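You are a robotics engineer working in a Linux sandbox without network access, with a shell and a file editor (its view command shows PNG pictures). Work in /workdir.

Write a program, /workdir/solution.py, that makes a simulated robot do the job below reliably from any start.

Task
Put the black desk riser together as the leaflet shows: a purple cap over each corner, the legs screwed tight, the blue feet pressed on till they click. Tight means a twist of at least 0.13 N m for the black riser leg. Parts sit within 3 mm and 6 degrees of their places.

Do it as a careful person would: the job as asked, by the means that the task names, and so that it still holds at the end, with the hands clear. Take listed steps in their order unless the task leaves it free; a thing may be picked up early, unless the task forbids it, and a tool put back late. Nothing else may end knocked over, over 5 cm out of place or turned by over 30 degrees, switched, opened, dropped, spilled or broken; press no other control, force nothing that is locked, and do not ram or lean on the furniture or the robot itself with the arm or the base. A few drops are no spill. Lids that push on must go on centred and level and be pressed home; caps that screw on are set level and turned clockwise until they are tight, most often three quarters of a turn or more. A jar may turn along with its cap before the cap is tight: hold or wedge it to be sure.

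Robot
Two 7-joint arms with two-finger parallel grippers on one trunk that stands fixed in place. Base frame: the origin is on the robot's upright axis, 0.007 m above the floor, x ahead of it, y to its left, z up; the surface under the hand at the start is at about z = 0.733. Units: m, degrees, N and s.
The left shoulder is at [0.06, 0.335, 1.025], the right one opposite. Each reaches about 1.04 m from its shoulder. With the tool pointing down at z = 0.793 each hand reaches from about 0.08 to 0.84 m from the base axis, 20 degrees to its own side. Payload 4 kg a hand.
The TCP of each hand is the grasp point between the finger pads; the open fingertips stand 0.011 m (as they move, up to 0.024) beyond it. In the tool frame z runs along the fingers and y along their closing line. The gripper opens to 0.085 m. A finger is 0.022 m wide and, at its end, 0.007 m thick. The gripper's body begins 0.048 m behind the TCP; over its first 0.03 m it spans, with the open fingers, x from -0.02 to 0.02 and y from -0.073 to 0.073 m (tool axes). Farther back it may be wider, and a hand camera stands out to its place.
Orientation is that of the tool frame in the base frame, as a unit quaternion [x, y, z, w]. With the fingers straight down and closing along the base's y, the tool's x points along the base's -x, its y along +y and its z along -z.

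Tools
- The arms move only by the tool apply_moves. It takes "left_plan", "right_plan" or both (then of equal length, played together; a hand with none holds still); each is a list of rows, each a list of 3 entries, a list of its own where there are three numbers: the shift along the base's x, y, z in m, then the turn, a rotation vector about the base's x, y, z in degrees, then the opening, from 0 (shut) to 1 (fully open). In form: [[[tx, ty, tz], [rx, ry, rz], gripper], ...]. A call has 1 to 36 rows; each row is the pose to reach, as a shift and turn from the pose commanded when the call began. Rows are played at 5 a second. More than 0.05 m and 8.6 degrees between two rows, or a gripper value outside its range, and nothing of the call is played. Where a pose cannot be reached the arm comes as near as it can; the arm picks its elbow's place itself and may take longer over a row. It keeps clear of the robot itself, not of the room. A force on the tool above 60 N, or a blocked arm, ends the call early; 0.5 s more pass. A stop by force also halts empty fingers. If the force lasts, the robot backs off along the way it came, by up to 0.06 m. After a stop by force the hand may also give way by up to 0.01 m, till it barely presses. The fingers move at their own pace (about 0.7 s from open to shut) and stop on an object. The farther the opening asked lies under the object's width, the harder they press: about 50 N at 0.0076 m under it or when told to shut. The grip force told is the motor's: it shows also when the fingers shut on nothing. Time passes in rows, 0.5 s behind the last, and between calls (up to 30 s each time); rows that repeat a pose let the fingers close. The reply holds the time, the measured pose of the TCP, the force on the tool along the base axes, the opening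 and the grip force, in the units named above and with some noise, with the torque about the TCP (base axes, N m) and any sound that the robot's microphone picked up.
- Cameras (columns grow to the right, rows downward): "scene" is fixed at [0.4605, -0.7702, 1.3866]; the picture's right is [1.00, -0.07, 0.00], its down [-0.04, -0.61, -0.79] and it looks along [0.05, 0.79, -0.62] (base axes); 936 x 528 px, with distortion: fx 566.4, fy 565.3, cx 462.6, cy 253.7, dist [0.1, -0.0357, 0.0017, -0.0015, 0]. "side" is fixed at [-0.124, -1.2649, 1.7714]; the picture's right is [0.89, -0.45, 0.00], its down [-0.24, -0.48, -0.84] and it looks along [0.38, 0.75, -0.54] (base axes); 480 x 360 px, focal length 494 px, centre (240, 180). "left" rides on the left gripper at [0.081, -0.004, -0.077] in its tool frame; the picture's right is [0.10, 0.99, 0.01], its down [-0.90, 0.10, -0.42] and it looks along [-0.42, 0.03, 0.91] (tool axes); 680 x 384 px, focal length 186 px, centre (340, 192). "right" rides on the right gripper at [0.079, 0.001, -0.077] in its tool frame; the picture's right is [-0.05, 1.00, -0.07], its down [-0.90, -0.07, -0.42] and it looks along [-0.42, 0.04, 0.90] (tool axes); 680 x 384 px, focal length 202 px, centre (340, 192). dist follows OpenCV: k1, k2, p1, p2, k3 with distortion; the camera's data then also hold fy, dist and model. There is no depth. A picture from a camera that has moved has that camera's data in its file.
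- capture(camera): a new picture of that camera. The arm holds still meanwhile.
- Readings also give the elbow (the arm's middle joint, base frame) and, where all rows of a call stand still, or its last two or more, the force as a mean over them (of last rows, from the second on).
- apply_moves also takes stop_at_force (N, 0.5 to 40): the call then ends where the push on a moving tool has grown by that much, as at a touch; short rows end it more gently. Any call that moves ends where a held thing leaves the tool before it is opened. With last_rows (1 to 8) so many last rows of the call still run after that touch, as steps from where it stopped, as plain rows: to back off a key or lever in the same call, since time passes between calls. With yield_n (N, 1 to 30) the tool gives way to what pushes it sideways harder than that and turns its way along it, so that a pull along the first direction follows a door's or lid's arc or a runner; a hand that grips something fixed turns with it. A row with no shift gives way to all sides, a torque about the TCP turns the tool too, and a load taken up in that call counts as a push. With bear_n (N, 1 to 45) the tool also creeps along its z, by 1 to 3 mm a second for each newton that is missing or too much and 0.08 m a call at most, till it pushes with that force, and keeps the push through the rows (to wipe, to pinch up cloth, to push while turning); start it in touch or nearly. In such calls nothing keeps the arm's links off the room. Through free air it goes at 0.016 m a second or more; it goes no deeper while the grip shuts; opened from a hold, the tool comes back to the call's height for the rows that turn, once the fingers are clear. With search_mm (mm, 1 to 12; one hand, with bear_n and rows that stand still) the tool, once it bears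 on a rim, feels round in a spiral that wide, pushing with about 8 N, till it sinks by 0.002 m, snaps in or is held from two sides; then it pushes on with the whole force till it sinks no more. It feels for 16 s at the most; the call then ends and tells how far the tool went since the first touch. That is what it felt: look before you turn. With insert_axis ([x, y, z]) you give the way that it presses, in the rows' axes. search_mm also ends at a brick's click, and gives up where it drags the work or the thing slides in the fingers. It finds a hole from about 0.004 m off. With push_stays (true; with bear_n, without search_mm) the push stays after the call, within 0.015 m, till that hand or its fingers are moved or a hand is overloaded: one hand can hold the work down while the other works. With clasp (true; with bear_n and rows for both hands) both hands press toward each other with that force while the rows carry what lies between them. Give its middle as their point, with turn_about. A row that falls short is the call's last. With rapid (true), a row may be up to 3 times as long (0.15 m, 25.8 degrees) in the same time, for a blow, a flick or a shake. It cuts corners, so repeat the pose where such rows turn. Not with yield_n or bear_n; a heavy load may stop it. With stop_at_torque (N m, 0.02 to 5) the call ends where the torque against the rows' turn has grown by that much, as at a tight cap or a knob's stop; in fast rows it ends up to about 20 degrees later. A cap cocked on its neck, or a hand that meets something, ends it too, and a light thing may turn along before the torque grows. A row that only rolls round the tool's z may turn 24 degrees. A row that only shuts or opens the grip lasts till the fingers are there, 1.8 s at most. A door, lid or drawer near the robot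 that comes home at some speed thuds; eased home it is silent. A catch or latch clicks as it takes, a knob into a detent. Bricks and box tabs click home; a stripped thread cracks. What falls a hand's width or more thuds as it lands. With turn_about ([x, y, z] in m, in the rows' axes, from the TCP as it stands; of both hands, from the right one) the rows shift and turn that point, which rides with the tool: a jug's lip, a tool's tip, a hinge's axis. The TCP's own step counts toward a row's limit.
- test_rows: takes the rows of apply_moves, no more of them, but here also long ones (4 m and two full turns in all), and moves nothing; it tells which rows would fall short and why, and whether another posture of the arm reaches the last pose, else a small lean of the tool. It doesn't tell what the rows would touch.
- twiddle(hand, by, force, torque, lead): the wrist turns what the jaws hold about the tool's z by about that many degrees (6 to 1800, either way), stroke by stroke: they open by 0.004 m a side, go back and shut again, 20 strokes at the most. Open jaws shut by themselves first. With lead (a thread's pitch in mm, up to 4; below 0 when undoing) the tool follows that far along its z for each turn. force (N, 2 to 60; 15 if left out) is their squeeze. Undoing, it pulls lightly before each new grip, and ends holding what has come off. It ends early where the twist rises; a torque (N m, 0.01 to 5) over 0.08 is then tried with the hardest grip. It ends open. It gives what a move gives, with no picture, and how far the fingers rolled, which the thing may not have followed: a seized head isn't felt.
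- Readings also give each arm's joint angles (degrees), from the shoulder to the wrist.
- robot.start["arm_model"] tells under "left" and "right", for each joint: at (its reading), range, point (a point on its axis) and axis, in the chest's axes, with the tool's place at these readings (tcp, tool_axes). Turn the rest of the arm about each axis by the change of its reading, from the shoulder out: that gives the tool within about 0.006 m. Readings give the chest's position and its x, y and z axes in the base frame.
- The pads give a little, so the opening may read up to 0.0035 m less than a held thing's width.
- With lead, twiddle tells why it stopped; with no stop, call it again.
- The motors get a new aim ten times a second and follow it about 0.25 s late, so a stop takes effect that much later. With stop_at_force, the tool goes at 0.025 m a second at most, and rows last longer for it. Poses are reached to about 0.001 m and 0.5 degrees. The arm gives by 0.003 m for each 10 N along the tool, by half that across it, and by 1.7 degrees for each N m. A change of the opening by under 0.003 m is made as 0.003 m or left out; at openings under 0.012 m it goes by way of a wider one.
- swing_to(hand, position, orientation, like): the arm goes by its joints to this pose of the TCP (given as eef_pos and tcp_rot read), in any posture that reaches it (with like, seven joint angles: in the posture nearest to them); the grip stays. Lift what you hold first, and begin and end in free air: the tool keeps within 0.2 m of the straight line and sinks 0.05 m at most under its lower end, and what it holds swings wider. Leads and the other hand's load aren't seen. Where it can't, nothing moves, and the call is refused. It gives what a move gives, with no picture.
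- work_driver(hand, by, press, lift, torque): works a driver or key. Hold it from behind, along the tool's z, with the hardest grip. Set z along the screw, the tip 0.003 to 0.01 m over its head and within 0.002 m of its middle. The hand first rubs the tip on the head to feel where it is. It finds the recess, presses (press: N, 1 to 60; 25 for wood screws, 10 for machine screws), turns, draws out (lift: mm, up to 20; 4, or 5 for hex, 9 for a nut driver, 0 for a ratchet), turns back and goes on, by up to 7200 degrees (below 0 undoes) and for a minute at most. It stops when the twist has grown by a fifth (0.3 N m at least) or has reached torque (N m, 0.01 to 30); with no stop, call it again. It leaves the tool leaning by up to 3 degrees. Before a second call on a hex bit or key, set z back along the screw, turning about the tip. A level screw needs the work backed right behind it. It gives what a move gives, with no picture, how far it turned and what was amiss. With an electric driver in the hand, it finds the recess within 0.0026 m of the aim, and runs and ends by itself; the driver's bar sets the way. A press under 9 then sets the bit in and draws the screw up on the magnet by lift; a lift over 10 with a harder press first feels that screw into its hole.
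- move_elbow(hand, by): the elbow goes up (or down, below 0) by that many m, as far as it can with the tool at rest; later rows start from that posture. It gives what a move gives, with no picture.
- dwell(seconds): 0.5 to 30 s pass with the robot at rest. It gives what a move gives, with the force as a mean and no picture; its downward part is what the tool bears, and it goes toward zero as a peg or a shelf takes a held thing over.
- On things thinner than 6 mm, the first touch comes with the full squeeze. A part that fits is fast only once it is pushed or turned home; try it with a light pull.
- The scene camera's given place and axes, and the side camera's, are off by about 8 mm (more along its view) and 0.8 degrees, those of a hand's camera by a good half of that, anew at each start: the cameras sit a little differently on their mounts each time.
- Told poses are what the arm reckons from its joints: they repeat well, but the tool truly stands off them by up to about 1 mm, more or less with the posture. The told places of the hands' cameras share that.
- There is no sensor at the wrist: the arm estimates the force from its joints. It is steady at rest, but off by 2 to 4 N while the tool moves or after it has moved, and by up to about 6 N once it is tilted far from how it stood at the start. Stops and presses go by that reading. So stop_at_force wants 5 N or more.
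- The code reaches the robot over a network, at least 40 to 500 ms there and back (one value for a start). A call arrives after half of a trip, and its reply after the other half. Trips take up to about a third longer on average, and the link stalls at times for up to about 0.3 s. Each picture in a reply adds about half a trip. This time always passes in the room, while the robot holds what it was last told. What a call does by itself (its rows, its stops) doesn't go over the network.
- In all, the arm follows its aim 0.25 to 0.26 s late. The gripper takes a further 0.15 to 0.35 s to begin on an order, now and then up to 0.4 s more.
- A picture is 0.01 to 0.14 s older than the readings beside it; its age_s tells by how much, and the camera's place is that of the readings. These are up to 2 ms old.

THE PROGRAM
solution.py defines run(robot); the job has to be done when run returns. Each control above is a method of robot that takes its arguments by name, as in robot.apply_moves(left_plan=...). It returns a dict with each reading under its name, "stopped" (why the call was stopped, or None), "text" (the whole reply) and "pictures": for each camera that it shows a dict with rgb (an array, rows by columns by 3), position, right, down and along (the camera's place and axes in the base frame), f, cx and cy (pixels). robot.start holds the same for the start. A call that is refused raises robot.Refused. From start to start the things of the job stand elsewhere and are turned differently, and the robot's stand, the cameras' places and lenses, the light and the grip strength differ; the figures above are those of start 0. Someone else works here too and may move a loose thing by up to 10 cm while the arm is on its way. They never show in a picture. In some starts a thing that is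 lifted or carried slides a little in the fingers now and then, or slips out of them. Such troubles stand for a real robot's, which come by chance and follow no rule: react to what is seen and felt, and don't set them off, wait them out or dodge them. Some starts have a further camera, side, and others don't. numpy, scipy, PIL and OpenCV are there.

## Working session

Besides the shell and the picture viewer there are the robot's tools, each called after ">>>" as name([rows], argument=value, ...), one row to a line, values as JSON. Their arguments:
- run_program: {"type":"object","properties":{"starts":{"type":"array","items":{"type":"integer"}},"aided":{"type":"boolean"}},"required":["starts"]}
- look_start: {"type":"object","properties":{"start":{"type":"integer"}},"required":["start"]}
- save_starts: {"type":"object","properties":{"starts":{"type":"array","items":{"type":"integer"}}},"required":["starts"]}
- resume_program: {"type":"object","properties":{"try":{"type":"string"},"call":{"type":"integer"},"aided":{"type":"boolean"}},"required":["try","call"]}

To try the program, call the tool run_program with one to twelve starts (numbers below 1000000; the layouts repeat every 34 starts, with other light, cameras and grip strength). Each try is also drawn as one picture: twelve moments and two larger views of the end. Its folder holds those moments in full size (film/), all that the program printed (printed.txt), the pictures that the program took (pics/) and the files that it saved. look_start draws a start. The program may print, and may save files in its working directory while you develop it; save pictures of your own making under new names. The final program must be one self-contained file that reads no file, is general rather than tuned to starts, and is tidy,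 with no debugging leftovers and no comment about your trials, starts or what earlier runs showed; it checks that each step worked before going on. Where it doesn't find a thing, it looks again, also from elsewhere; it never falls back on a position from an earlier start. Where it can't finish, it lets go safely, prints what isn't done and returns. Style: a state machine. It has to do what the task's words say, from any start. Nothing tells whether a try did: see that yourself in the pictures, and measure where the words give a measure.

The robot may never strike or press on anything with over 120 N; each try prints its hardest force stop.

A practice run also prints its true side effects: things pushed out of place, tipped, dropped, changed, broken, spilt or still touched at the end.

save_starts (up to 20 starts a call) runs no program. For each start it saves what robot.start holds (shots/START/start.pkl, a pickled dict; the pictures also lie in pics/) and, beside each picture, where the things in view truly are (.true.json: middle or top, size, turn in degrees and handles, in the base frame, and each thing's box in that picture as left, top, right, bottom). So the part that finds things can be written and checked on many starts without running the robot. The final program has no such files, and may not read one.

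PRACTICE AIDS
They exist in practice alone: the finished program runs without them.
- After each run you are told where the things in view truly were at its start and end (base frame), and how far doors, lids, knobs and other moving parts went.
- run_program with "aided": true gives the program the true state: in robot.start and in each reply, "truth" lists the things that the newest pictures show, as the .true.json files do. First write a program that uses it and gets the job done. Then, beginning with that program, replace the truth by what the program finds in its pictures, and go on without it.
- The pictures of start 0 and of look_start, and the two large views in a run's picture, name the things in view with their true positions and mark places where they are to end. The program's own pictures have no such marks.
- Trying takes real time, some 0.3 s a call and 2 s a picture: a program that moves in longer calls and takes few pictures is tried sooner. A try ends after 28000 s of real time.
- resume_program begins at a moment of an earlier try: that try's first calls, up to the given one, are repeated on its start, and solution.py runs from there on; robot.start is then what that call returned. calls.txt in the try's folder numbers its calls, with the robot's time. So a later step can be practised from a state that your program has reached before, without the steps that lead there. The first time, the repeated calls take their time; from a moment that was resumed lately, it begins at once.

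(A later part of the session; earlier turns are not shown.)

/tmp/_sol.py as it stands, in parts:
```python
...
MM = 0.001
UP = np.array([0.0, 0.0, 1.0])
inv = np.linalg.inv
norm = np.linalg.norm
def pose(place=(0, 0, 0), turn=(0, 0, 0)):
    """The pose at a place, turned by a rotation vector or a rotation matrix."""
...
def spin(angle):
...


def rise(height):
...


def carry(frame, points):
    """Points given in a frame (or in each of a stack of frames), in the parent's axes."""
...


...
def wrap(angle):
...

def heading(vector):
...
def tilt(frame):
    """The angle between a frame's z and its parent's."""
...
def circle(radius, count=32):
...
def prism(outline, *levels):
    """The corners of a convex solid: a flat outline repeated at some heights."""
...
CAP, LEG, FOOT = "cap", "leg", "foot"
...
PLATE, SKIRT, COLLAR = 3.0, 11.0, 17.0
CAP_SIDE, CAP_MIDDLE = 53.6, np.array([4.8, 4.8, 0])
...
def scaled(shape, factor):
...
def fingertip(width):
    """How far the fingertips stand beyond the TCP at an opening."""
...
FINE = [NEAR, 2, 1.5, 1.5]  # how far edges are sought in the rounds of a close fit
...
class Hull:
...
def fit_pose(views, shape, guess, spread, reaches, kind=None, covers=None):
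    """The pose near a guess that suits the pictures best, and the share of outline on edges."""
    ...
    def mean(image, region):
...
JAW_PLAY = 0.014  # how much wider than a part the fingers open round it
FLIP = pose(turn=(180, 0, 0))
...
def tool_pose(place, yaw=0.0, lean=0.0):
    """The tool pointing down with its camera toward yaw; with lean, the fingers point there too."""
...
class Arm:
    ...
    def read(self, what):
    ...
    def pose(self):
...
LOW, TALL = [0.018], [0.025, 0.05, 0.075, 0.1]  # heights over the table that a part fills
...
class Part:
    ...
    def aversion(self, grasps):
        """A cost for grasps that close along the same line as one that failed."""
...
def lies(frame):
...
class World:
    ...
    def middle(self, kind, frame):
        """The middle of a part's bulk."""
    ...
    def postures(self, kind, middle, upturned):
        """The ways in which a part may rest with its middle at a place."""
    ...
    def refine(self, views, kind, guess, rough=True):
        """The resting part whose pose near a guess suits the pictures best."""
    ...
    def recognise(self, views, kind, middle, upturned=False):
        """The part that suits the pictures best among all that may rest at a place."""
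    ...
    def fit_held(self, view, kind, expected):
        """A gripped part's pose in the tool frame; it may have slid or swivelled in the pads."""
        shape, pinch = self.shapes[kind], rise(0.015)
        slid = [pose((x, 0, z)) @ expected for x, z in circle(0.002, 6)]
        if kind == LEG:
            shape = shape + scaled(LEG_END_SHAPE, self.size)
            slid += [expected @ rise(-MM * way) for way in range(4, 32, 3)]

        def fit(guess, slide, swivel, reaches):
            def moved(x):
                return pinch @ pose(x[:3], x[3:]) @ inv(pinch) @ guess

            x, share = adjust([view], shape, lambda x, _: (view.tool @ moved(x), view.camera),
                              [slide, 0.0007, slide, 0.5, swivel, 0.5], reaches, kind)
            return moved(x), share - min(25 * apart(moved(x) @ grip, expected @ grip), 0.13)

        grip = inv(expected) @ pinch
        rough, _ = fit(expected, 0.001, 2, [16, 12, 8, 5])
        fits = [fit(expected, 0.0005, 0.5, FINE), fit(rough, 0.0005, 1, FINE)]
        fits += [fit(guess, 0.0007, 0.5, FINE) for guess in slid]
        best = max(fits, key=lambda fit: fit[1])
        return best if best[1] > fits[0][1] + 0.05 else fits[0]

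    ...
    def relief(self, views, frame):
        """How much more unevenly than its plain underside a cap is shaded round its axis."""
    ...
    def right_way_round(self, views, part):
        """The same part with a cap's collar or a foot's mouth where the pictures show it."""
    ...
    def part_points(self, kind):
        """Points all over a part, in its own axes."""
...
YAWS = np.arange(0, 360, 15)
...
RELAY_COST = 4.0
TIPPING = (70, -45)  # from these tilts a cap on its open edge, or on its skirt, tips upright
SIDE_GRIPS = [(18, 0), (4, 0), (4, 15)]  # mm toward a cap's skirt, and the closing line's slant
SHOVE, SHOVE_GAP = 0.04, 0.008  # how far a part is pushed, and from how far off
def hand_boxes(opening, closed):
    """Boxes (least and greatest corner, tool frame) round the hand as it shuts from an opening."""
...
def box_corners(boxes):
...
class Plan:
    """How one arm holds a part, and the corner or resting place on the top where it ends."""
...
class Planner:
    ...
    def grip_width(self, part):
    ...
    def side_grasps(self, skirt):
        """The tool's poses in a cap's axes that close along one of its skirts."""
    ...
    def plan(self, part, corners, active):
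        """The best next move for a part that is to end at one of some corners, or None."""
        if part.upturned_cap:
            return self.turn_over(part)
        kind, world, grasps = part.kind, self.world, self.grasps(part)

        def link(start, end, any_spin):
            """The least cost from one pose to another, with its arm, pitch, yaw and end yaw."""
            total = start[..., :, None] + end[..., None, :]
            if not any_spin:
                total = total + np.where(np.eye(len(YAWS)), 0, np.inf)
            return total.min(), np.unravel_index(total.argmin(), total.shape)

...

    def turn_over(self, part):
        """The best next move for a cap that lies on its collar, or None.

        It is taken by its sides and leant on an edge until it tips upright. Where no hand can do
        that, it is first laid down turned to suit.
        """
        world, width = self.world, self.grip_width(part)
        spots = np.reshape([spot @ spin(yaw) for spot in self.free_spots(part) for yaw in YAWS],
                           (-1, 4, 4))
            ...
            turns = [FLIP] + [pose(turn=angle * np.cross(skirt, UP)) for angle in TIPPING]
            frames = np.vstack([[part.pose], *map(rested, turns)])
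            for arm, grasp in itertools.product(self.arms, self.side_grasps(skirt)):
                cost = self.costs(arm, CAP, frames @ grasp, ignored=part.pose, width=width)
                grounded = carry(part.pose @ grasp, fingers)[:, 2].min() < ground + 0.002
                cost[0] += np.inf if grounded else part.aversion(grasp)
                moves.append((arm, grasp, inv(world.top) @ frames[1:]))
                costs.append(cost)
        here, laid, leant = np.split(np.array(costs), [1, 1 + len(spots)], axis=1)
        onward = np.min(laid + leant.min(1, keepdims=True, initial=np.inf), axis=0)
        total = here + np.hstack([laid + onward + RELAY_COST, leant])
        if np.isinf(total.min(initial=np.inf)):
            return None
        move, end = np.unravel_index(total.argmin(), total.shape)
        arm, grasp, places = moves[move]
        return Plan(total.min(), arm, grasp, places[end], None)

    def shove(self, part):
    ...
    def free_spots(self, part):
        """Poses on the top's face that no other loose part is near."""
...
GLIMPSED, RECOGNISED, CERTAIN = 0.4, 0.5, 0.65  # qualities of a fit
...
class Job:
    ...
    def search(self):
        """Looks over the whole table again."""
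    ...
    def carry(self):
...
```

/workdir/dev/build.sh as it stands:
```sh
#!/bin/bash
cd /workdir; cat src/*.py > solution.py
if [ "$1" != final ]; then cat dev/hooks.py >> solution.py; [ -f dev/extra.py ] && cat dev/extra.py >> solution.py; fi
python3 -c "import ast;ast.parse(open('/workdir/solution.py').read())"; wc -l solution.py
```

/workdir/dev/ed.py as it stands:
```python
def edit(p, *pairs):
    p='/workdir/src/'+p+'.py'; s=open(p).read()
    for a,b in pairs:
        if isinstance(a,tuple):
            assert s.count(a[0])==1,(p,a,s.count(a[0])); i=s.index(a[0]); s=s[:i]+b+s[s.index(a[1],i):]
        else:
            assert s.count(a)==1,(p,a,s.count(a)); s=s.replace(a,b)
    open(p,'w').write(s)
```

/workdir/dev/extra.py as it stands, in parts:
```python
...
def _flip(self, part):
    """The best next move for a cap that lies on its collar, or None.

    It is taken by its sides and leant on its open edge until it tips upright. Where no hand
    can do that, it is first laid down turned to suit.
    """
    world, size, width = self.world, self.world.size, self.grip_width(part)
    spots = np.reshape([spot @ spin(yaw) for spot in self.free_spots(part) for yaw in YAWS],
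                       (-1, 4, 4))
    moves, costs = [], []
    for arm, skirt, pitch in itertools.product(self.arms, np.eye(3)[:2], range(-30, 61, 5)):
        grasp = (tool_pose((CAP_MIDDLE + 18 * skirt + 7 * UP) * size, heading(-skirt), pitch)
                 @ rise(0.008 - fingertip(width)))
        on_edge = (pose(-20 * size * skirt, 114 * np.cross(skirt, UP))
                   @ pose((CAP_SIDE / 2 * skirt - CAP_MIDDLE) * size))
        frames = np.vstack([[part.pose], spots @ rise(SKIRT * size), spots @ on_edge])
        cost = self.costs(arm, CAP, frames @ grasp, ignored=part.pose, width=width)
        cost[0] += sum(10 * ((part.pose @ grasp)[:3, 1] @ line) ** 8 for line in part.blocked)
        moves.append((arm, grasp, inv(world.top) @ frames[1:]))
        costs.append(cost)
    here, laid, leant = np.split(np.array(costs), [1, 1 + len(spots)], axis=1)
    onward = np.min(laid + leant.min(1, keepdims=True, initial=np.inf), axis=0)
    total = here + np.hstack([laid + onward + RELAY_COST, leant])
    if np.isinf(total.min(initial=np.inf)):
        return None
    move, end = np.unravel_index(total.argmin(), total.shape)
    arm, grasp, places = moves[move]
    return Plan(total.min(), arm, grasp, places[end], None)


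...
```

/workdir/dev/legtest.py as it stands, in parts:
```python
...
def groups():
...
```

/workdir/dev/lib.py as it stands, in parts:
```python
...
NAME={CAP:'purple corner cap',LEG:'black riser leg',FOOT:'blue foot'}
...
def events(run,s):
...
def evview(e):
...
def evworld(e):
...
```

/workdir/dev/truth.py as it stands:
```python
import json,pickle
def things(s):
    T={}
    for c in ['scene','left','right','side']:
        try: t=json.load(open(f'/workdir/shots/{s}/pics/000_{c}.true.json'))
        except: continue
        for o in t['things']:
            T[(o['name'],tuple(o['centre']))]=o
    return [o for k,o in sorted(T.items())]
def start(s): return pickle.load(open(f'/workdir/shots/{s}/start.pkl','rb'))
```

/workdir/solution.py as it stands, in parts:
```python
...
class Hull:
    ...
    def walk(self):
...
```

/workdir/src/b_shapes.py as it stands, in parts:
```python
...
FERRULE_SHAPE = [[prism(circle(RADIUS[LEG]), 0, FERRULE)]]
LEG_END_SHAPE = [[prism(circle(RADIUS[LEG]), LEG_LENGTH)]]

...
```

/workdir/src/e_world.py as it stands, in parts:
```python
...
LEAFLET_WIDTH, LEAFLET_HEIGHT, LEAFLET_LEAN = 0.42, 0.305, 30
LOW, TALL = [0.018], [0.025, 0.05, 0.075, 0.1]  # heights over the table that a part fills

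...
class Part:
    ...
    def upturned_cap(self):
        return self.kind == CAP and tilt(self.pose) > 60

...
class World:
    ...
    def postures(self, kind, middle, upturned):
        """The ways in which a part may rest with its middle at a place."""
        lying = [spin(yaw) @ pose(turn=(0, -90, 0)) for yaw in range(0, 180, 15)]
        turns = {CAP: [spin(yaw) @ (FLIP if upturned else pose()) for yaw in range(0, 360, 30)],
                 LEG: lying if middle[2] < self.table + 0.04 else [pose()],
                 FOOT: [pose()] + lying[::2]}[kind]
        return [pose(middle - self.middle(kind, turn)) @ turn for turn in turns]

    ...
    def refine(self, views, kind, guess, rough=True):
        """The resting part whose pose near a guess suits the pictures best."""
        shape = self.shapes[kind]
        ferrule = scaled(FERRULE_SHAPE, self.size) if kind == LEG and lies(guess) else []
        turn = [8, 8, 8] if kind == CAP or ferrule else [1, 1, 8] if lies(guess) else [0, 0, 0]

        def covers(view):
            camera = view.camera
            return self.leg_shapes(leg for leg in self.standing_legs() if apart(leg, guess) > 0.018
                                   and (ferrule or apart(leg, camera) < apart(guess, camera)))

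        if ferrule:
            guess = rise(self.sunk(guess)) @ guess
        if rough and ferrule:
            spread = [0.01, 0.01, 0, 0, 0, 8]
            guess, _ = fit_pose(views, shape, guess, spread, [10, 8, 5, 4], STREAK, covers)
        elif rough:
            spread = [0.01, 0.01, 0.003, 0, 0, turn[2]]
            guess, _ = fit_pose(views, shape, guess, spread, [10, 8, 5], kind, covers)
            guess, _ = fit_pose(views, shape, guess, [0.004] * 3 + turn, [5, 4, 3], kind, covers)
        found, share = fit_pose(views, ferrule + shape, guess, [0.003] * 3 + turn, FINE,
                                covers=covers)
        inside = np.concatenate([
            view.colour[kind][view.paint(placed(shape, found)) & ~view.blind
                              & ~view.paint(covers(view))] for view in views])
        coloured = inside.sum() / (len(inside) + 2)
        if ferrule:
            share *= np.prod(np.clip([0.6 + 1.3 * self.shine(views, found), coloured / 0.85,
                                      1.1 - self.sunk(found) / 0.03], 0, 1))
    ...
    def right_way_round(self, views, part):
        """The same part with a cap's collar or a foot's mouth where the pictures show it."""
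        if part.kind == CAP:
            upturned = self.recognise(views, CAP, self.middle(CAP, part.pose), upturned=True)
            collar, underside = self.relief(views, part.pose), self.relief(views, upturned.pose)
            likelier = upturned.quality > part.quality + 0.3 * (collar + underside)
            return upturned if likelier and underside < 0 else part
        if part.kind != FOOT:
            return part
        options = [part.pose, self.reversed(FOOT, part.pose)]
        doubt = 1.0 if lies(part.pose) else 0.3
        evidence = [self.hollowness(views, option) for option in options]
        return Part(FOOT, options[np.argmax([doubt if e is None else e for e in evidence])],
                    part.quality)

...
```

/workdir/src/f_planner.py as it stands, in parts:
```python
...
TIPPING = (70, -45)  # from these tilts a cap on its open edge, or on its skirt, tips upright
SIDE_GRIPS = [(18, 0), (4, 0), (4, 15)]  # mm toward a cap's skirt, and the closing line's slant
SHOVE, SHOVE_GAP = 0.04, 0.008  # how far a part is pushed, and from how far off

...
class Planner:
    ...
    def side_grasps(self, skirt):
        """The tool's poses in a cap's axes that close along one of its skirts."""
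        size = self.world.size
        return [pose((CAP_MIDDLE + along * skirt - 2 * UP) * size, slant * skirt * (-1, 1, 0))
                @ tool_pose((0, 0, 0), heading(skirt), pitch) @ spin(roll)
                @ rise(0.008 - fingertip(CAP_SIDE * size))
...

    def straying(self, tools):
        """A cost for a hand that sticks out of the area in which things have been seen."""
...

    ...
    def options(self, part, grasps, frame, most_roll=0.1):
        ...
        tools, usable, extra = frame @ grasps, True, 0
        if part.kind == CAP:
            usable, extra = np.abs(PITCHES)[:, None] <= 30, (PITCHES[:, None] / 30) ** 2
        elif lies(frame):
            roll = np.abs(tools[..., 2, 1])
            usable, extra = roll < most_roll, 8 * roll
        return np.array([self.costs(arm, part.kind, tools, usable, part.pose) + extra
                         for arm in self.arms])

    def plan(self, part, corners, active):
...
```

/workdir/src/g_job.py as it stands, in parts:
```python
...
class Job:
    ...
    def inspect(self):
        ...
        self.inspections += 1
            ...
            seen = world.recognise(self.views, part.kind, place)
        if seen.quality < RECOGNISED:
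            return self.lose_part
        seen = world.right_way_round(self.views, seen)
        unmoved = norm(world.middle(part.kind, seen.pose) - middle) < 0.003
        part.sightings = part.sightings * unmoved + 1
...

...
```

View /tmp/a.png

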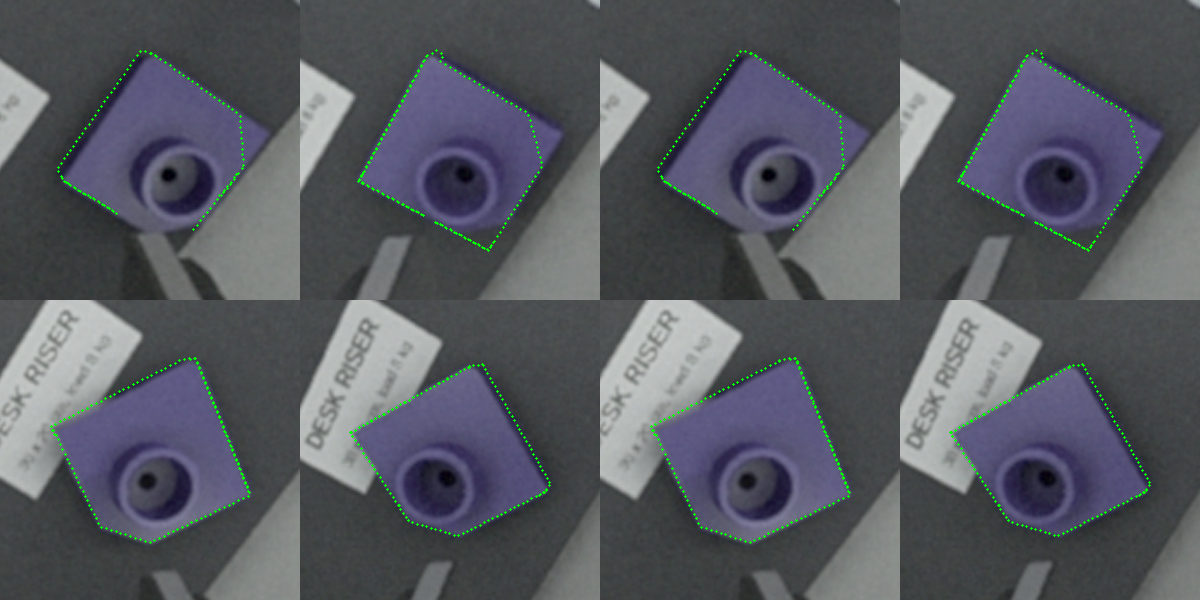

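```bash
cd /workdir; cat > dev/yawtest.py <<'E'
exec(open('/workdir/dev/lib.py').read())
from multiprocessing import Pool
cv2.setNumThreads(1)
def cases():
    out=[]
    for d in sorted(glob.glob('/workdir/runs/*/ev.pkl')):
        run,s=map(int,re.search(r'(\d+)_start(\d+)',d).groups())
        if not os.path.isdir(os.path.dirname(d)+'/pics'): continue
        E=events(run,s); i=0
        while i<len(E)-1:
            e=E[i]; b=E[i+1]
            if e['state']=='inspect' and e['part'][0]==CAP and b['state']=='inspect' and 'file' in b and b.get('truth') and e['world']:
                W=evworld(e); m=W.middle(CAP,e['part'][1]); O=[o for o in b['truth'] if o['name']==NAME[CAP] and norm(m-o['centre'])<.02]
                if O: out.append((run,s,e,b,O[0]))
                i+=2
            else: i+=1
    return out
def one(c):
    run,s,a,b,o=c; W=evworld(a); V=[evview(a),evview(b)]; m=W.middle(CAP,a['part'][1])
    R=[W.refine(V,CAP,g) for g in W.postures(CAP,m,False)]
    good=[abs(wrap(heading(p.pose[:3,0])-o['yaw']))<15 for p in R]
    res=[[p.quality for p in R]]
    for r in RS:
        sh=W.shapes[CAP]+scaled([[prism(circle(r),COLLAR)]],W.size)
        res.append([fit_pose(V,sh,p.pose,[.003]*3+[8]*3,FINE)[1] if p.quality>.5 else 0 for p in R])
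    g=np.array(good); res=np.array(res)
    return run,s,a['call'],o['tilt'],res[:,g].max(1,initial=0),res[:,~g].max(1,initial=0)
RS=(10.2,10.7,11.2,11.7)
if __name__=='__main__':
    C=[c for c in cases() if c[4]['tilt']<60]; print(len(C)); C=C[::max(1,len(C)//150)]
    with Pool(2) as P: R=P.map(one,C)
    G=np.array([r[4] for r in R]); B=np.array([r[5] for r in R]); np.set_printoptions(precision=2)
    print('good',np.percentile(G,[0,5,50],axis=0)); print('margin',np.percentile(G-B,[0,5,20,50],axis=0))
    for r in R:
        if (r[4]-r[5])[[0,2]].min()<.04: print(r[:4],r[4],r[4]-r[5])
E
OMP_NUM_THREADS=1 OPENBLAS_NUM_THREADS=1 timeout 570 python3 dev/yawtest.py
```

```text
315
good [[0.65 0.58 0.61 0.61 0.62]
 [0.79 0.71 0.76 0.81 0.78]
 [0.89 0.78 0.84 0.89 0.86]]
margin [[-0.02 -0.03 -0.01 -0.02 -0.  ]
 [ 0.02  0.01  0.05  0.12  0.09]
 [ 0.06  0.04  0.1   0.16  0.13]
 [ 0.11  0.07  0.13  0.19  0.17]]
(13, 3, 113, 10) [0.82 0.73 0.78 0.83 0.81] [0.02 0.01 0.06 0.1  0.09]
(16, 3, 100, 0) [0.91 0.8  0.87 0.92 0.88] [0.04 0.01 0.09 0.15 0.13]
(20, 10, 149, 11) [0.81 0.71 0.78 0.83 0.8 ] [ 0.   -0.03  0.05  0.09  0.07]
(20, 11, 149, 1) [0.81 0.72 0.78 0.85 0.8 ] [0.04 0.02 0.07 0.13 0.1 ]
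(20, 17, 74, 13) [0.84 0.76 0.79 0.87 0.83] [0.02 0.02 0.05 0.13 0.1 ]
(20, 17, 185, 0) [0.65 0.58 0.65 0.71 0.69] [ 0.01 -0.01  0.05  0.12  0.09]
(20, 8, 175, 14) [0.73 0.67 0.72 0.77 0.74] [0.   0.   0.05 0.1  0.09]
(22, 30, 163, 0) [0.84 0.72 0.79 0.85 0.8 ] [ 0.03 -0.01  0.07  0.13  0.08]
(24, 3, 112, 0) [0.91 0.81 0.87 0.91 0.86] [0.04 0.02 0.09 0.14 0.08]
(24, 31, 180, 32) [0.65 0.65 0.61 0.61 0.62] [-0.02  0.03 -0.01 -0.02 -0.  ]
(31, 29, 639, 0) [0.82 0.73 0.77 0.83 0.81] [ 0.02 -0.01  0.04  0.1   0.07]
(31, 3, 107, 0) [0.71 0.66 0.67 0.72 0.69] [ 0.01 -0.01  0.02  0.06  0.03]
(31, 3, 347, 0) [0.8  0.73 0.78 0.83 0.78] [0.03 0.01 0.07 0.12 0.05]
(31, 8, 565, 0) [0.72 0.66 0.71 0.77 0.74] [0.02 0.01 0.06 0.13 0.11]
```

```bash
cd /workdir; python3 - <<'E'
exec(open('dev/ed.py').read())
edit('b_shapes',
('''LEG_END_SHAPE =''','''MOUTH_SHAPE = [[prism(circle(11.2), COLLAR)]]
LEG_END_SHAPE ='''))
edit('e_world',
('''        turn = [8, 8, 8] if kind == CAP or ferrule''','''        mouth = scaled(MOUTH_SHAPE, self.size) if kind == CAP and tilt(guess) < UPTURNED else []
        turn = [8, 8, 8] if kind == CAP or ferrule'''),
("fit_pose(views, ferrule + shape, guess,","fit_pose(views, ferrule + shape + mouth, guess,"),
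("tilt(self.pose) > 60","tilt(self.pose) > UPTURNED"),
("LOW, TALL =","UPTURNED = 60  # beyond this tilt a cap cannot be taken by its collar\nLOW, TALL ="),
('''        turns = {CAP: [spin(yaw) @ (FLIP if upturned else pose()) for yaw in range(0, 360, 30)],
''','''        faces = [FLIP, pose(turn=(0, 90, 0)), pose(turn=(-90, 0, 0))] if upturned else [pose()]
        turns = {CAP: [spin(yaw) @ face for face in faces for yaw in range(0, 360, 30)],
'''),
(("        if part.kind == CAP:\n            upturned","        if part.kind != FOOT:"),
'''        if part.kind == CAP:
            to_beat = part.quality + 0.3 * self.relief(views, part.pose)
            if to_beat > 0.9:
                return part
            other = self.recognise(views, CAP, self.middle(CAP, part.pose), upturned=True)
            plausible = lies(other.pose) or self.relief(views, other.pose) < 0
            return other if plausible and other.quality > to_beat else part
'''))
edit('g_job',
('''        if seen.quality < RECOGNISED:
            return self.lose_part
        seen = world.right_way_round(self.views, seen)
''','''        if seen.quality > GLIMPSED:
            seen = world.right_way_round(self.views, seen)
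        if seen.quality < RECOGNISED:
            return self.lose_part
'''))
E
cat > dev/uptest.py <<'E'
exec(open('/workdir/dev/yawtest.py').read().split('def one')[0])
def one(c):
    run,s,a,b,o=c; W=evworld(a); V=[evview(a),evview(b)]; m=W.middle(CAP,a['part'][1])
    t=time.time(); p=W.recognise(V,CAP,m); u=W.right_way_round(V,p) if p.quality>GLIMPSED else p
    c=(u.pose@pose(np.array((4.8,4.8,3))*W.size))[:3,3]; e=1000*norm(c-o['centre'])
    ok=abs(tilt(u.pose)-o['tilt'])<10 and e<4 and (abs(wrap(heading(u.pose[:3,0])-o['yaw']))<10 or lies(u.pose))
    return ok,o['tilt'],p.quality,e,'%d %d call %d true %s | up q%.2f t%.0f r%.2f | %s | %.0fs'%(run,s,a['call'],o['tilt'],p.quality,tilt(p.pose),W.relief(V,p.pose),cmp(W,u,b['truth']),time.time()-t)
if __name__=='__main__':
    C=cases(); print(len(C)); R=[]
    with Pool(2) as P:
        for r in P.imap(one,C):
            R.append(r[:4])
            if not r[0] or 60<r[1]<135: print('ok ' if r[0] else 'BAD',r[4],flush=True)
    R=np.array(R,float)
    for sel in (R[:,1]<60,R[:,1]>60): print(sel.sum(),R[sel,0].mean(),'q',np.percentile(R[sel,2],[0,5,50,100]),'e',np.percentile(R[sel,3],[50,95,100]))
E
OMP_NUM_THREADS=1 OPENBLAS_NUM_THREADS=1 timeout 575 python3 dev/uptest.py
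```

```text
414
BAD 30 8 call 461 true 180 | up q0.69 t2 r-0.28 | q0.71 e5.2 t172/180 y90 | 9s
BAD 31 29 call 702 true 180 | up q0.69 t13 r-0.24 | q0.73 e6.6 t167/180 y-90 | 8s
ok  31 29 call 904 true 90 | up q0.42 t46 r0.49 | q0.89 e1.7 t90/90 y-123 | 3s
ok  31 29 call 940 true 109 | up q0.58 t42 r-0.01 | q0.85 e1.6 t109/109 y2 | 8s
ok  31 29 call 953 true 109 | up q0.44 t9 r0.02 | q0.86 e1.1 t109/109 y-2 | 8s
ok  31 29 call 978 true 109 | up q0.62 t43 r0.01 | q0.83 e1.5 t110/109 y1 | 9s
BAD 31 29 call 992 true 109 | up q0.48 t5 r-0.06 | q0.54 e18.7 t67/109 y39 | 8s
BAD 31 8 call 237 true 180 | up q0.63 t11 r-0.08 | q0.73 e3.8 t170/180 y0 | 9s
ok  31 8 call 675 true 130 | up q0.63 t35 r-0.22 | q0.89 e1.4 t129/130 y1 | 8s
315 1.0 q [0.716  0.8246 0.8918 0.9575] e [0.921  1.5783 2.0071]
99 0.9595959595959596 q [0.4184 0.5792 0.6562 0.7594] e [ 0.9882  2.3428 18.7466]
```

```bash
cd /workdir; python3 - <<'E'
exec(open('dev/ed.py').read())
edit('e_world',
('''            slid += [expected @ rise(-MM * way) for way in range(4, 32, 3)]
''','''            slid += [expected @ rise(-MM * way) for way in range(4, 32, 3)]
        elif kind == CAP and tilt(FLIP @ expected) < UPTURNED:
            shape = shape + scaled(MOUTH_SHAPE, self.size)
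'''))
edit('f_planner',
(("TIPPING = (70","SIDE_GRIPS ="),'''PROPPED, TIPPING = 143, 45  # at these tilts a cap rests on collar and skirt, or tips upright
'''),
('''            return self.turn_over(part)
''','''            plans = [self.turn_over(part, skirt) for skirt in np.eye(3)[:2]]
            return min(filter(None, plans), key=lambda plan: plan.cost, default=None)
'''),
(("    def turn_over(self, part):","        here, laid, leant ="),
'''    def turn_over(self, part, skirt):
        """The best next move that rolls an upturned cap over one of its skirts, or None.

        It is taken by its sides and leant on the skirt's edge until it tips upright. Where no hand
        can do that at once, it is first propped up part of the way and turned to suit.
        """
        world, width, points = self.world, self.grip_width(part), self.world.part_points(CAP)
        frames = [part.pose]
        for angle in (PROPPED, TIPPING):
            turn = pose(turn=angle * np.cross(UP, skirt)) @ pose(-points.mean(0))
            rested = rise(-carry(turn, points)[:, 2].min()) @ turn
            frames += [spot @ spin(yaw) @ rested for spot in self.free_spots(part) for yaw in YAWS]
        frames, fingers = np.array(frames), box_corners(hand_boxes(width + JAW_PLAY, width)[:4])
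        ground = carry(part.pose, points)[:, 2].min()
        moves, costs = list(itertools.product(self.arms, self.side_grasps(skirt))), []
        for arm, grasp in moves:
            grounded = carry(part.pose @ grasp, fingers)[:, 2].min() < ground + 0.002
            costs.append(self.costs(arm, CAP, frames @ grasp, ignored=part.pose, width=width))
            costs[-1][0] += np.inf if grounded else part.aversion(grasp)
'''),
("[1, 1 + len(spots)], axis=1)","[1, 1 + len(frames) // 2], axis=1)"),
('''        arm, grasp, places = moves[move]
        return Plan(total.min(), arm, grasp, places[end], None)
''','''        return Plan(total.min(), *moves[move], inv(world.top) @ frames[1 + end], None)
'''))
E
cat > dev/held2.py <<'E'
exec(open('/workdir/dev/lib.py').read())
from multiprocessing import Pool
cv2.setNumThreads(1)
def cases():
    for d in sorted(glob.glob('/workdir/runs/*/ev.pkl')):
        run,s=map(int,re.search(r'(\d+)_start(\d+)',d).groups())
        if not os.path.isdir(os.path.dirname(d)+'/pics'): continue
        for e in events(run,s):
            if e['state']=='align' and e['part'][0]==CAP and 'file' in e and e.get('truth') and e['held'] is not None and e['held'][2,2]<-.5 and e['width']<.04: yield run,s,e
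M=MOUTH_SHAPE
def one(c):
    global MOUTH_SHAPE
    run,s,e=c; W=evworld(e); v=evview(e); out=[]
    for MOUTH_SHAPE in ([],M):
        h,q=W.fit_held(v,CAP,e['held']); c=(v.tool@h@pose(np.array((4.8,4.8,3))*W.size))[:3,3]
        d=min((c-o['centre'] for o in e['truth'] if o['name']==NAME[CAP]),key=norm)*1000
        out+=[q,norm(d[:2]),abs(d[2])]
    return out
if __name__=='__main__':
    with Pool(2) as P: R=np.array(P.map(one,list(cases())))
    np.set_printoptions(precision=2); print(len(R)); print(np.percentile(R,[0,5,50,90,98,100],axis=0))
E
export OMP_NUM_THREADS=1 OPENBLAS_NUM_THREADS=1; timeout 200 python3 dev/held2.py; timeout 370 python3 dev/fliptest.py 1 156 180
```

```text
218
[[0.3  0.06 0.01 0.32 0.06 0.  ]
 [0.54 0.18 0.05 0.52 0.15 0.04]
 [0.76 0.73 0.56 0.77 0.69 0.48]
 [0.88 1.37 1.65 0.85 1.23 1.42]
 [0.91 1.95 5.41 0.89 1.63 1.99]
 [0.95 3.16 7.93 0.93 2.   6.79]]
ok  156 3 [637. 111.] l along4 slant15 lean23->12 t143/14 l along4 slant0 lean43->55 t45/6  21s
ok  156 5 [753.  82.] r along4 slant15 lean23->12 t143/14 l along4 slant0 lean53->45 t45/6  18s
ok  156 9 [490. 221.] r along4 slant15 lean23->12 t143/15 l along4 slant0 lean43->55 t45/6  20s
ok  156 12 [616. 132.] l along4 slant15 lean13->14 t143/16 r along4 slant0 lean43->55 t45/6  14s
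ok  156 16 [594. 211.] l along4 slant15 lean4->21 t143/15 r along4 slant0 lean53->45 t45/6  20s
ok  156 19 [601. 323.] l along4 slant15 lean4->21 t143/17 l along4 slant0 lean53->45 t45/8  14s
ok  156 26 [827. 441.] l along4 slant15 lean17->40 t143/15 r along4 slant0 lean43->55 t45/5  14s
ok  156 27 [558. 424.] l along4 slant15 lean23->12 t143/13 r along4 slant0 lean43->55 t45/5  20s
ok  156 28 [691. 113.] l along4 slant15 lean4->21 t143/14 r along4 slant0 lean53->45 t45/6  19s
ok  156 29 [ 715. -109.] r along4 slant15 lean7->30 t143/14 l along4 slant0 lean53->45 t45/6  17s
ok  156 31 [463. 336.] l along4 slant15 lean23->12 t143/14 r along4 slant0 lean43->55 t45/6  21s
ok  156 32 [ 644. -197.] r along4 slant15 lean4->21 t143/15 l along4 slant0 lean53->45 t45/6  21s
ok  180 3 [363. 242.] l along4 slant0 lean30->7 t143/11 l along4 slant0 lean43->55 t45/6  25s
ok  180 5 [740.  70.] r along4 slant0 lean30->7 t143/11 l along4 slant0 lean43->55 t45/6  20s
ok  180 9 [603.  81.] r along4 slant0 lean20->17 t143/13 l along4 slant0 lean43->55 t45/6  24s
ok  180 12 [692. 253.] l along4 slant0 lean20->17 t143/12 r along4 slant0 lean43->55 t45/6  16s
ok  180 16 [571. 351.] l along4 slant0 lean30->7 t143/11 r along4 slant0 lean53->45 t45/6  24s
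ok  180 19 [587. 476.] l along4 slant0 lean20->17 t143/13 l along4 slant0 lean43->55 t45/7  17s
ok  180 26 [639.   9.] l along4 slant0 lean20->17 t143/11 r along4 slant0 lean43->55 t45/5  16s
ok  180 27 [579. 171.] l along4 slant0 lean20->17 t143/11 r along4 slant0 lean43->55 t45/5  21s
ok  180 28 [763. 370.] l along4 slant0 lean0->37 t143/13 r along4 slant0 lean53->45 t45/6  20s
ok  180 29 [566. 222.] l along4 slant0 lean20->17 t143/10 r along4 slant0 lean43->55 t45/5  18s
ok  180 31 [523. 146.] r along4 slant0 lean20->17 t143/12 r along4 slant0 lean43->55 t45/6  21s
ok  180 32 [ 550. -210.] l along4 slant0 lean20->17 t143/12 r along4 slant0 lean43->55 t45/6  20s
```

```bash
cd /workdir; python3 - <<'E'
exec(open('dev/ed.py').read())
edit('f_planner',
(("SIDE_GRIPS = [","SHOVE, SHOVE_GAP = 0.04"),''),
(('''        """The tool's poses in a cap's axes that close along''',"    def straying"),
'''        """The tool's poses in a cap's axes that close along one of its skirts, or nearly."""
        size = self.world.size
        return [pose((CAP_MIDDLE + 4 * skirt - 2 * UP) * size, slant * skirt * (-1, 1, 0))
                @ tool_pose((0, 0, 0), heading(skirt), pitch) @ spin(roll)
                @ rise(0.008 - fingertip(CAP_SIDE * size))
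                for slant in (0, 15) for pitch in range(90, 271, 10) for roll in (0, 180)]

'''))
s=open('dev/extra_flip.py').read()
s=s.replace("+ 7 * UP","+ 4.5 * UP").replace("range(-30, 61, 5)","range(-30, 66, 5)")
open('dev/extra_flip.py','w').write(s)
E
cp dev/extra_flip.py dev/extra.py; dev/build.sh; grep -n "def turn_over" -A32 src/f_planner.py
```

```text
2090 solution.py
197:    def turn_over(self, part, skirt):
198-        """The best next move that rolls an upturned cap over one of its skirts, or None.
199-
200-        It is taken by its sides and leant on the skirt's edge until it tips upright. Where no hand
201-        can do that at once, it is first propped up part of the way and turned to suit.
202-        """
203-        world, width, points = self.world, self.grip_width(part), self.world.part_points(CAP)
204-        frames = [part.pose]
205-        for angle in (PROPPED, TIPPING):
206-            turn = pose(turn=angle * np.cross(UP, skirt)) @ pose(-points.mean(0))
207-            rested = rise(-carry(turn, points)[:, 2].min()) @ turn
208-            frames += [spot @ spin(yaw) @ rested for spot in self.free_spots(part) for yaw in YAWS]
209-        frames, fingers = np.array(frames), box_corners(hand_boxes(width + JAW_PLAY, width)[:4])
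210-        ground = carry(part.pose, points)[:, 2].min()
211-        moves, costs = list(itertools.product(self.arms, self.side_grasps(skirt))), []
212-        for arm, grasp in moves:
213-            grounded = carry(part.pose @ grasp, fingers)[:, 2].min() < ground + 0.002
214-            costs.append(self.costs(arm, CAP, frames @ grasp, ignored=part.pose, width=width))
215-            costs[-1][0] += np.inf if grounded else part.aversion(grasp)
216-        here, laid, leant = np.split(np.array(costs), [1, 1 + len(frames) // 2], axis=1)
217-        onward = np.min(laid + leant.min(1, keepdims=True, initial=np.inf), axis=0)
218-        total = here + np.hstack([laid + onward + RELAY_COST, leant])
219-        if np.isinf(total.min(initial=np.inf)):
220-            return None
221-        move, end = np.unravel_index(total.argmin(), total.shape)
222-        return Plan(total.min(), *moves[move], inv(world.top) @ frames[1 + end], None)
223-
224-    def shove(self, part):
225-        """The arm, the first tool pose and the way of a push that makes a part easier to grip."""
226-        world, kind, grasps = self.world, part.kind, self.grasps(part)
227-        middle = world.middle(kind, part.pose)
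228-        body = carry(part.pose, world.part_points(kind)) - middle
229-        others = world.obstacles(part.pose) - middle
```

>>> run_program(starts=[29,12,20,5], aided=true)

```text
start 29: the program ran to its end; ended at 947 s after 558 calls; force stops 0; side effects: none; picture: runs/032_start29/film.png
truly, at the start (base frame, m): black riser top middle [0.683, -0.039, 0.757], turned -82.0 degrees; purple corner cap middle [0.513, 0.317, 0.759], turned 123.0 degrees; purple corner cap middle [0.756, 0.393, 0.763], turned 160.0 degrees; purple corner cap middle [0.718, 0.293, 0.768], turned -2.0 degrees; purple corner cap middle [0.504, 0.189, 0.759], turned 176.0 degrees; black riser leg middle [0.736, -0.291, 0.814], turned 110.0 degrees; blue foot middle [0.631, 0.145, 0.766], turned 92.0 degrees; black riser leg middle [0.752, -0.401, 0.814], turned -49.0 degrees; blue foot middle [0.864, -0.05, 0.757], turned -71.0 degrees; black riser leg middle [0.639, -0.297, 0.814], turned -107.0 degrees; blue foot middle [0.697, -0.303, 0.767], turned -54.0 degrees; black riser leg middle [0.658, -0.368, 0.814], turned -95.0 degrees; blue foot middle [0.526, -0.255, 0.767], turned -17.0 degrees; corner cap board middle [0.668, 0.248, 0.759], turned -80.0 degrees; leg board middle [0.673, -0.341, 0.754], turned -82.0 degrees
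truly, at the end (base frame, m): black riser top middle [0.683, -0.04, 0.757], turned -82.0 degrees; purple corner cap middle [0.782, -0.16, 0.76], turned -82.0 degrees; purple corner cap middle [0.585, 0.08, 0.76], turned 98.0 degrees; purple corner cap middle [0.622, -0.183, 0.76], turned -172.0 degrees; purple corner cap middle [0.744, 0.103, 0.76], turned 8.0 degrees; black riser leg middle [0.736, -0.291, 0.814], turned 110.0 degrees; blue foot middle [0.631, 0.145, 0.766], turned 93.0 degrees; black riser leg middle [0.752, -0.401, 0.814], turned -49.0 degrees; blue foot middle [0.864, -0.05, 0.757], turned -71.0 degrees; black riser leg middle [0.627, -0.177, 0.825], turned -69.0 degrees; blue foot middle [0.697, -0.303, 0.767], turned -54.0 degrees; black riser leg middle [0.658, -0.368, 0.814], turned -95.0 degrees; blue foot middle [0.526, -0.255, 0.767], turned -17.0 degrees
A cap is not where it was.
carry: the left arm was stopped in row 5 (left hand): the held thing left the tool; the commanded pose is now the measured one
The cap slipped out of the fingers.
pick_up: the fingers miss the cap
A cap is not where it was.
Not done: 3 corner(s) without a leg; 4 corner(s) without a foot; a leg that is not known to be fast

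start 12: the program ran to its end; ended at 1038 s after 504 calls; force stops 0; side effects: none; picture: runs/032_start12/film.png
truly, at the start (base frame, m): black riser top middle [0.699, 0.154, 0.741], turned -78.0 degrees; purple corner cap middle [0.469, 0.505, 0.747], turned -73.0 degrees; purple corner cap middle [0.449, 0.378, 0.753], turned -13.0 degrees; purple corner cap middle [0.567, 0.483, 0.754], turned 92.0 degrees; purple corner cap middle [0.659, 0.345, 0.753], turned -165.0 degrees; black riser leg middle [0.805, -0.137, 0.794], turned 155.0 degrees; blue foot middle [0.734, 0.529, 0.742], turned 35.0 degrees; black riser leg middle [0.849, -0.225, 0.794], turned 2.0 degrees; blue foot middle [0.779, 0.421, 0.742], turned 57.0 degrees; black riser leg middle [0.747, -0.117, 0.794], turned 61.0 degrees; blue foot middle [0.583, -0.293, 0.742], turned 143.0 degrees; black riser leg middle [0.757, -0.207, 0.794], turned -107.0 degrees; blue foot middle [0.698, -0.277, 0.75], turned 179.0 degrees; corner cap board middle [0.572, 0.402, 0.745], turned -79.0 degrees
truly, at the end (base frame, m): black riser top middle [0.699, 0.153, 0.741], turned -78.0 degrees; purple corner cap middle [0.6, 0.259, 0.745], turned 102.0 degrees; purple corner cap middle [0.747, 0.288, 0.745], turned 11.0 degrees; purple corner cap middle [0.65, 0.018, 0.745], turned -168.0 degrees; purple corner cap middle [0.796, 0.048, 0.745], turned -78.0 degrees; black riser leg middle [0.805, -0.137, 0.794], turned 155.0 degrees; blue foot middle [0.734, 0.529, 0.742], turned 35.0 degrees; black riser leg middle [0.849, -0.225, 0.794], turned 2.0 degrees; blue foot middle [0.779, 0.421, 0.742], turned 57.0 degrees; black riser leg middle [0.654, 0.023, 0.804], turned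 88.0 degrees; blue foot middle [0.583, -0.293, 0.742], turned 143.0 degrees; black riser leg middle [0.757, -0.207, 0.794], turned -107.0 degrees; blue foot middle [0.698, -0.277, 0.75], turned 179.0 degrees
Not done: 3 corner(s) without a leg; 4 corner(s) without a foot; a leg that is not known to be fast

start 20: the program ran to its end; ended at 647 s after 399 calls; force stops 0; side effects: none; picture: runs/032_start20/film.png
truly, at the start (base frame, m): black riser top middle [0.539, -0.161, 0.747], turned -103.0 degrees; purple corner cap middle [0.536, 0.242, 0.757], turned -145.0 degrees; purple corner cap middle [0.408, 0.094, 0.748], turned -58.0 degrees; purple corner cap middle [0.638, 0.277, 0.749], turned 100.0 degrees; purple corner cap middle [0.589, 0.078, 0.759], turned -141.0 degrees; black riser leg middle [0.569, -0.422, 0.799], turned 161.0 degrees; blue foot middle [0.456, 0.186, 0.756], turned 144.0 degrees; black riser leg middle [0.56, -0.525, 0.799], turned 173.0 degrees; blue foot middle [0.67, 0.027, 0.756], turned 124.0 degrees; black riser leg middle [0.533, -0.402, 0.799], turned -27.0 degrees; blue foot middle [0.362, -0.039, 0.747], turned -137.0 degrees; black riser leg middle [0.471, -0.5, 0.799], turned 78.0 degrees; blue foot middle [0.326, -0.304, 0.747], turned 160.0 degrees; corner cap board middle [0.584, 0.134, 0.749], turned -101.0 degrees; leg board middle [0.514, -0.445, 0.744], turned -108.0 degrees; riser leaflet middle [0.855, -0.208, 0.868], turned -104.0 degrees
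truly, at the end (base frame, m): black riser top middle [0.539, -0.163, 0.747], turned -103.0 degrees; purple corner cap middle [0.496, -0.029, 0.75], turned 76.0 degrees; purple corner cap middle [0.584, -0.297, 0.75], turned -102.0 degrees; purple corner cap middle [0.441, -0.264, 0.75], turned 167.0 degrees; purple corner cap middle [0.636, -0.062, 0.75], turned -12.0 degrees; black riser leg middle [0.569, -0.422, 0.799], turned 161.0 degrees; blue foot middle [0.456, 0.186, 0.756], turned 144.0 degrees; black riser leg middle [0.56, -0.525, 0.799], turned 173.0 degrees; blue foot middle [0.67, 0.027, 0.756], turned 124.0 degrees; black riser leg middle [0.58, -0.291, 0.809], turned -100.0 degrees; blue foot middle [0.362, -0.039, 0.747], turned -137.0 degrees; black riser leg middle [0.471, -0.5, 0.799], turned 78.0 degrees; blue foot middle [0.326, -0.304, 0.747], turned 160.0 degrees
carry: the right arm was stopped in row 3 (right hand): the held thing left the tool; the commanded pose is now the measured one
The cap slipped out of the fingers.
A cap is not where it was.
Not done: 3 corner(s) without a leg; 4 corner(s) without a foot; a leg that is not known to be fast

start 5: the program ran to its end; ended at 750 s after 421 calls; force stops 0; side effects: none; picture: runs/032_start5/film.png
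truly, at the start (base frame, m): black riser top middle [0.565, -0.172, 0.749], turned -113.0 degrees; purple corner cap middle [0.512, 0.141, 0.755], turned 51.0 degrees; purple corner cap middle [0.421, -0.013, 0.751], turned -52.0 degrees; purple corner cap middle [0.766, 0.053, 0.755], turned 174.0 degrees; purple corner cap middle [0.778, 0.261, 0.751], turned -162.0 degrees; black riser leg middle [0.586, -0.433, 0.803], turned 97.0 degrees; blue foot middle [0.626, 0.219, 0.758], turned 91.0 degrees; black riser leg middle [0.505, -0.552, 0.803], turned -42.0 degrees; blue foot middle [0.813, 0.113, 0.749], turned 152.0 degrees; black riser leg middle [0.499, -0.387, 0.803], turned -146.0 degrees; blue foot middle [0.613, -0.555, 0.749], turned 127.0 degrees; black riser leg middle [0.428, -0.509, 0.803], turned 50.0 degrees; blue foot middle [0.379, -0.282, 0.749], turned -119.0 degrees; leg board middle [0.479, -0.46, 0.746], turned -120.0 degrees; corner cap board middle [0.637, 0.151, 0.751], turned -96.0 degrees; riser leaflet middle [0.868, -0.238, 0.87], turned -106.0 degrees
truly, at the end (base frame, m): black riser top middle [0.567, -0.172, 0.749], turned -113.0 degrees; purple corner cap middle [0.588, -0.317, 0.752], turned -112.0 degrees; purple corner cap middle [0.685, -0.086, 0.752], turned -23.0 degrees; purple corner cap middle [0.545, -0.026, 0.752], turned 66.0 degrees; purple corner cap middle [0.447, -0.258, 0.752], turned 157.0 degrees; black riser leg middle [0.586, -0.433, 0.803], turned 97.0 degrees; blue foot middle [0.626, 0.219, 0.758], turned 91.0 degrees; black riser leg middle [0.505, -0.552, 0.803], turned -42.0 degrees; blue foot middle [0.813, 0.113, 0.749], turned 152.0 degrees; black riser leg middle [0.499, -0.387, 0.803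], turned -146.0 degrees; blue foot middle [0.613, -0.555, 0.749], turned 127.0 degrees; black riser leg middle [0.679, -0.089, 0.813], turned 27.0 degrees; blue foot middle [0.379, -0.282, 0.749], turned -119.0 degrees; leg board middle [0.479, -0.46, 0.746], turned -120.0 degrees
Not done: 3 corner(s) without a leg; 4 corner(s) without a foot; a leg that is not known to be fast
```

```bash
cd /workdir; cp -r src /tmp/src_032; g(){ grep -E 'plan |^inspect|recognise|TROUBLE|thud|^shove' runs/032_start$1/dev.txt | awk '/^inspect/{c=$4;n=0;next} /recognise/{n++; if(n==1){print " @" c, $(NF-2)}; next} /FLIP/{print "F" int($4); next} /plan/{print "p" $2 ":" $5; next} {print $1}' | tr '\n' ' '; echo; }; for s in 29 12 20 5; do g $s; done; grep -lE 'leant|was blocked|Refused|Traceback' runs/03[012]_*/dev.txt; grep -hE 'leant|was blocked|Refused|out of reach' runs/03[012]_*/dev.txt | cut -c1-220 | sort | uniq -c | sort -rn | head
```

```text
 @59 0/0 F0  @84 0/0 F114  @111 6/180  @138 10/180 p13.4:None  @167 24/143 p5.3:None  @197 0/0 p-0.2:0  @225 0/0 p-0.1:1 TROUBLE  @269 0/0 p-0.2:1  @301 0/0 F0 TROUBLE  @318 9/9 F0  @342 0/0 F114  @371 13/180  @399 7/180 shove  @408 3/180 p10.4:None  @437 25/143 p5.1:None  @466 0/0 p0.1:2  @495 0/0 p2.0:3  @525 -1.5] p0.0:3 
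 @58 0/0 F0  @87 0/0 F114  @119 3/180 p13.8:None  @149 23/152 p12.3:None  @174 25/156 p16.2:None  @197 38/143 p5.7:None  @229 0/0 p0.1:1  @262 30/30 p2.6:2  @292 4/4 F0  @313 0/0 F114  @344 13/180 p13.8:None  @374 24/143 p6.7:None  @407 0/0 p0.4:3  @442 0/0 p0.5:0  @470 -0.5] p0.4:3 
 @60 22/22 F0 TROUBLE  @108 0/0 p-0.2:2  @138 0/0 p-0.1:1  @165 0/0  @189 0/0 F0  @210 0/0 F114  @240 18/156 p16.1:None  @272 24/143 p7.1:None  @301 0/0 p-0.2:0  @335 0/0 p0.2:3  @365 ] p-0.0:0 
 @57 12/12 F114  @87 7/180 p12.2:None  @122 25/143 p5.9:None  @154 0/0 p-0.2:0  @188 0/0 p-0.2:1  @213 10/10 F114  @237 21/156 p15.4:None  @268 24/143 p6.1:None  @297 0/0 p-0.2:2  @329 24/24 p6.2:None  @357 0/0 p-0.0:3  @389 -0.6] p-0.0:1 
```

```bash
cd /workdir; dev/build.sh final; cat > dev/tidy.py <<'E'
import ast,re,collections,builtins
s=open('/workdir/solution.py').read(); t=ast.parse(s)
print('long',[i+1 for i,l in enumerate(s.split('\n')) if len(l)>100 or l!=l.rstrip()])
loads=collections.Counter(); stores=set()
for n in ast.walk(t):
    if isinstance(n,ast.Name): (loads.update([n.id]) if isinstance(n.ctx,ast.Load) else stores.add(n.id))
    elif isinstance(n,ast.Attribute): (loads.update([n.attr]) if isinstance(n.ctx,ast.Load) else stores.add(n.attr))
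    elif isinstance(n,(ast.FunctionDef,ast.ClassDef)): stores.add(n.name)
    elif isinstance(n,ast.alias): stores.add(n.asname or n.name)
    elif isinstance(n,ast.arg): stores.add(n.arg)
print('unused',sorted(x for x in stores if not loads[x]))
print('undefined',sorted({n.id for n in ast.walk(t) if isinstance(n,ast.Name)}-stores-set(dir(builtins))))
for f in ast.walk(t):
    if isinstance(f,ast.FunctionDef):
        L={n.id for n in ast.walk(f) if isinstance(n,ast.Name) and isinstance(n.ctx,ast.Load)}
        S={n.id for n in ast.walk(f) if isinstance(n,ast.Name) and isinstance(n.ctx,ast.Store)}|{a.arg for a in f.args.args}
        if S-L-{'_','self'}: print(f.name,S-L-{'_','self'})
print([l for l in s.split('\n') if re.search(r'truth|pickle|open\(|debug|TODO|trial|start \d',l,re.I)])
E
python3 dev/tidy.py; (OMP_NUM_THREADS=1 timeout 500 python3 dev/stocktest.py | tail -14 | cut -c1-200); cp dev/extra0.py dev/extra.py; dev/build.sh
```

```text
1950 solution.py
long []
unused ['_', '__init__']
undefined ['trouble']
['STROKE_PUSH, STROKE_SLOPE, TRIAL_STROKE = 27, 0.38, 80', '        tools = rise(-STROKE_PUSH * arm.give) @ self.grip_leg(TRIAL_STROKE)']
19 5s 12 [] legs min q 0.89
23 6s 12 [] legs min q 0.86
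24 5s 12 [] legs min q 0.88
26 6s 12 [] legs min q 0.86
29 9s 12 [] legs min q 0.91
31 5s 12 [] legs min q 0.91
5 6s 12 [] legs min q 0.96
8 9s 12 [] legs min q 0.94
10 5s 12 [] legs min q 0.78
11 6s 12 [] legs min q 0.83
14 14s 12 [] legs min q 0.93
15 6s 12 [] legs min q 0.89
17 9s 12 ['q0.66 e0.6 t0/0'] legs min q 0.89
18 5s 12 [] legs min q 0.94
2038 solution.py
```

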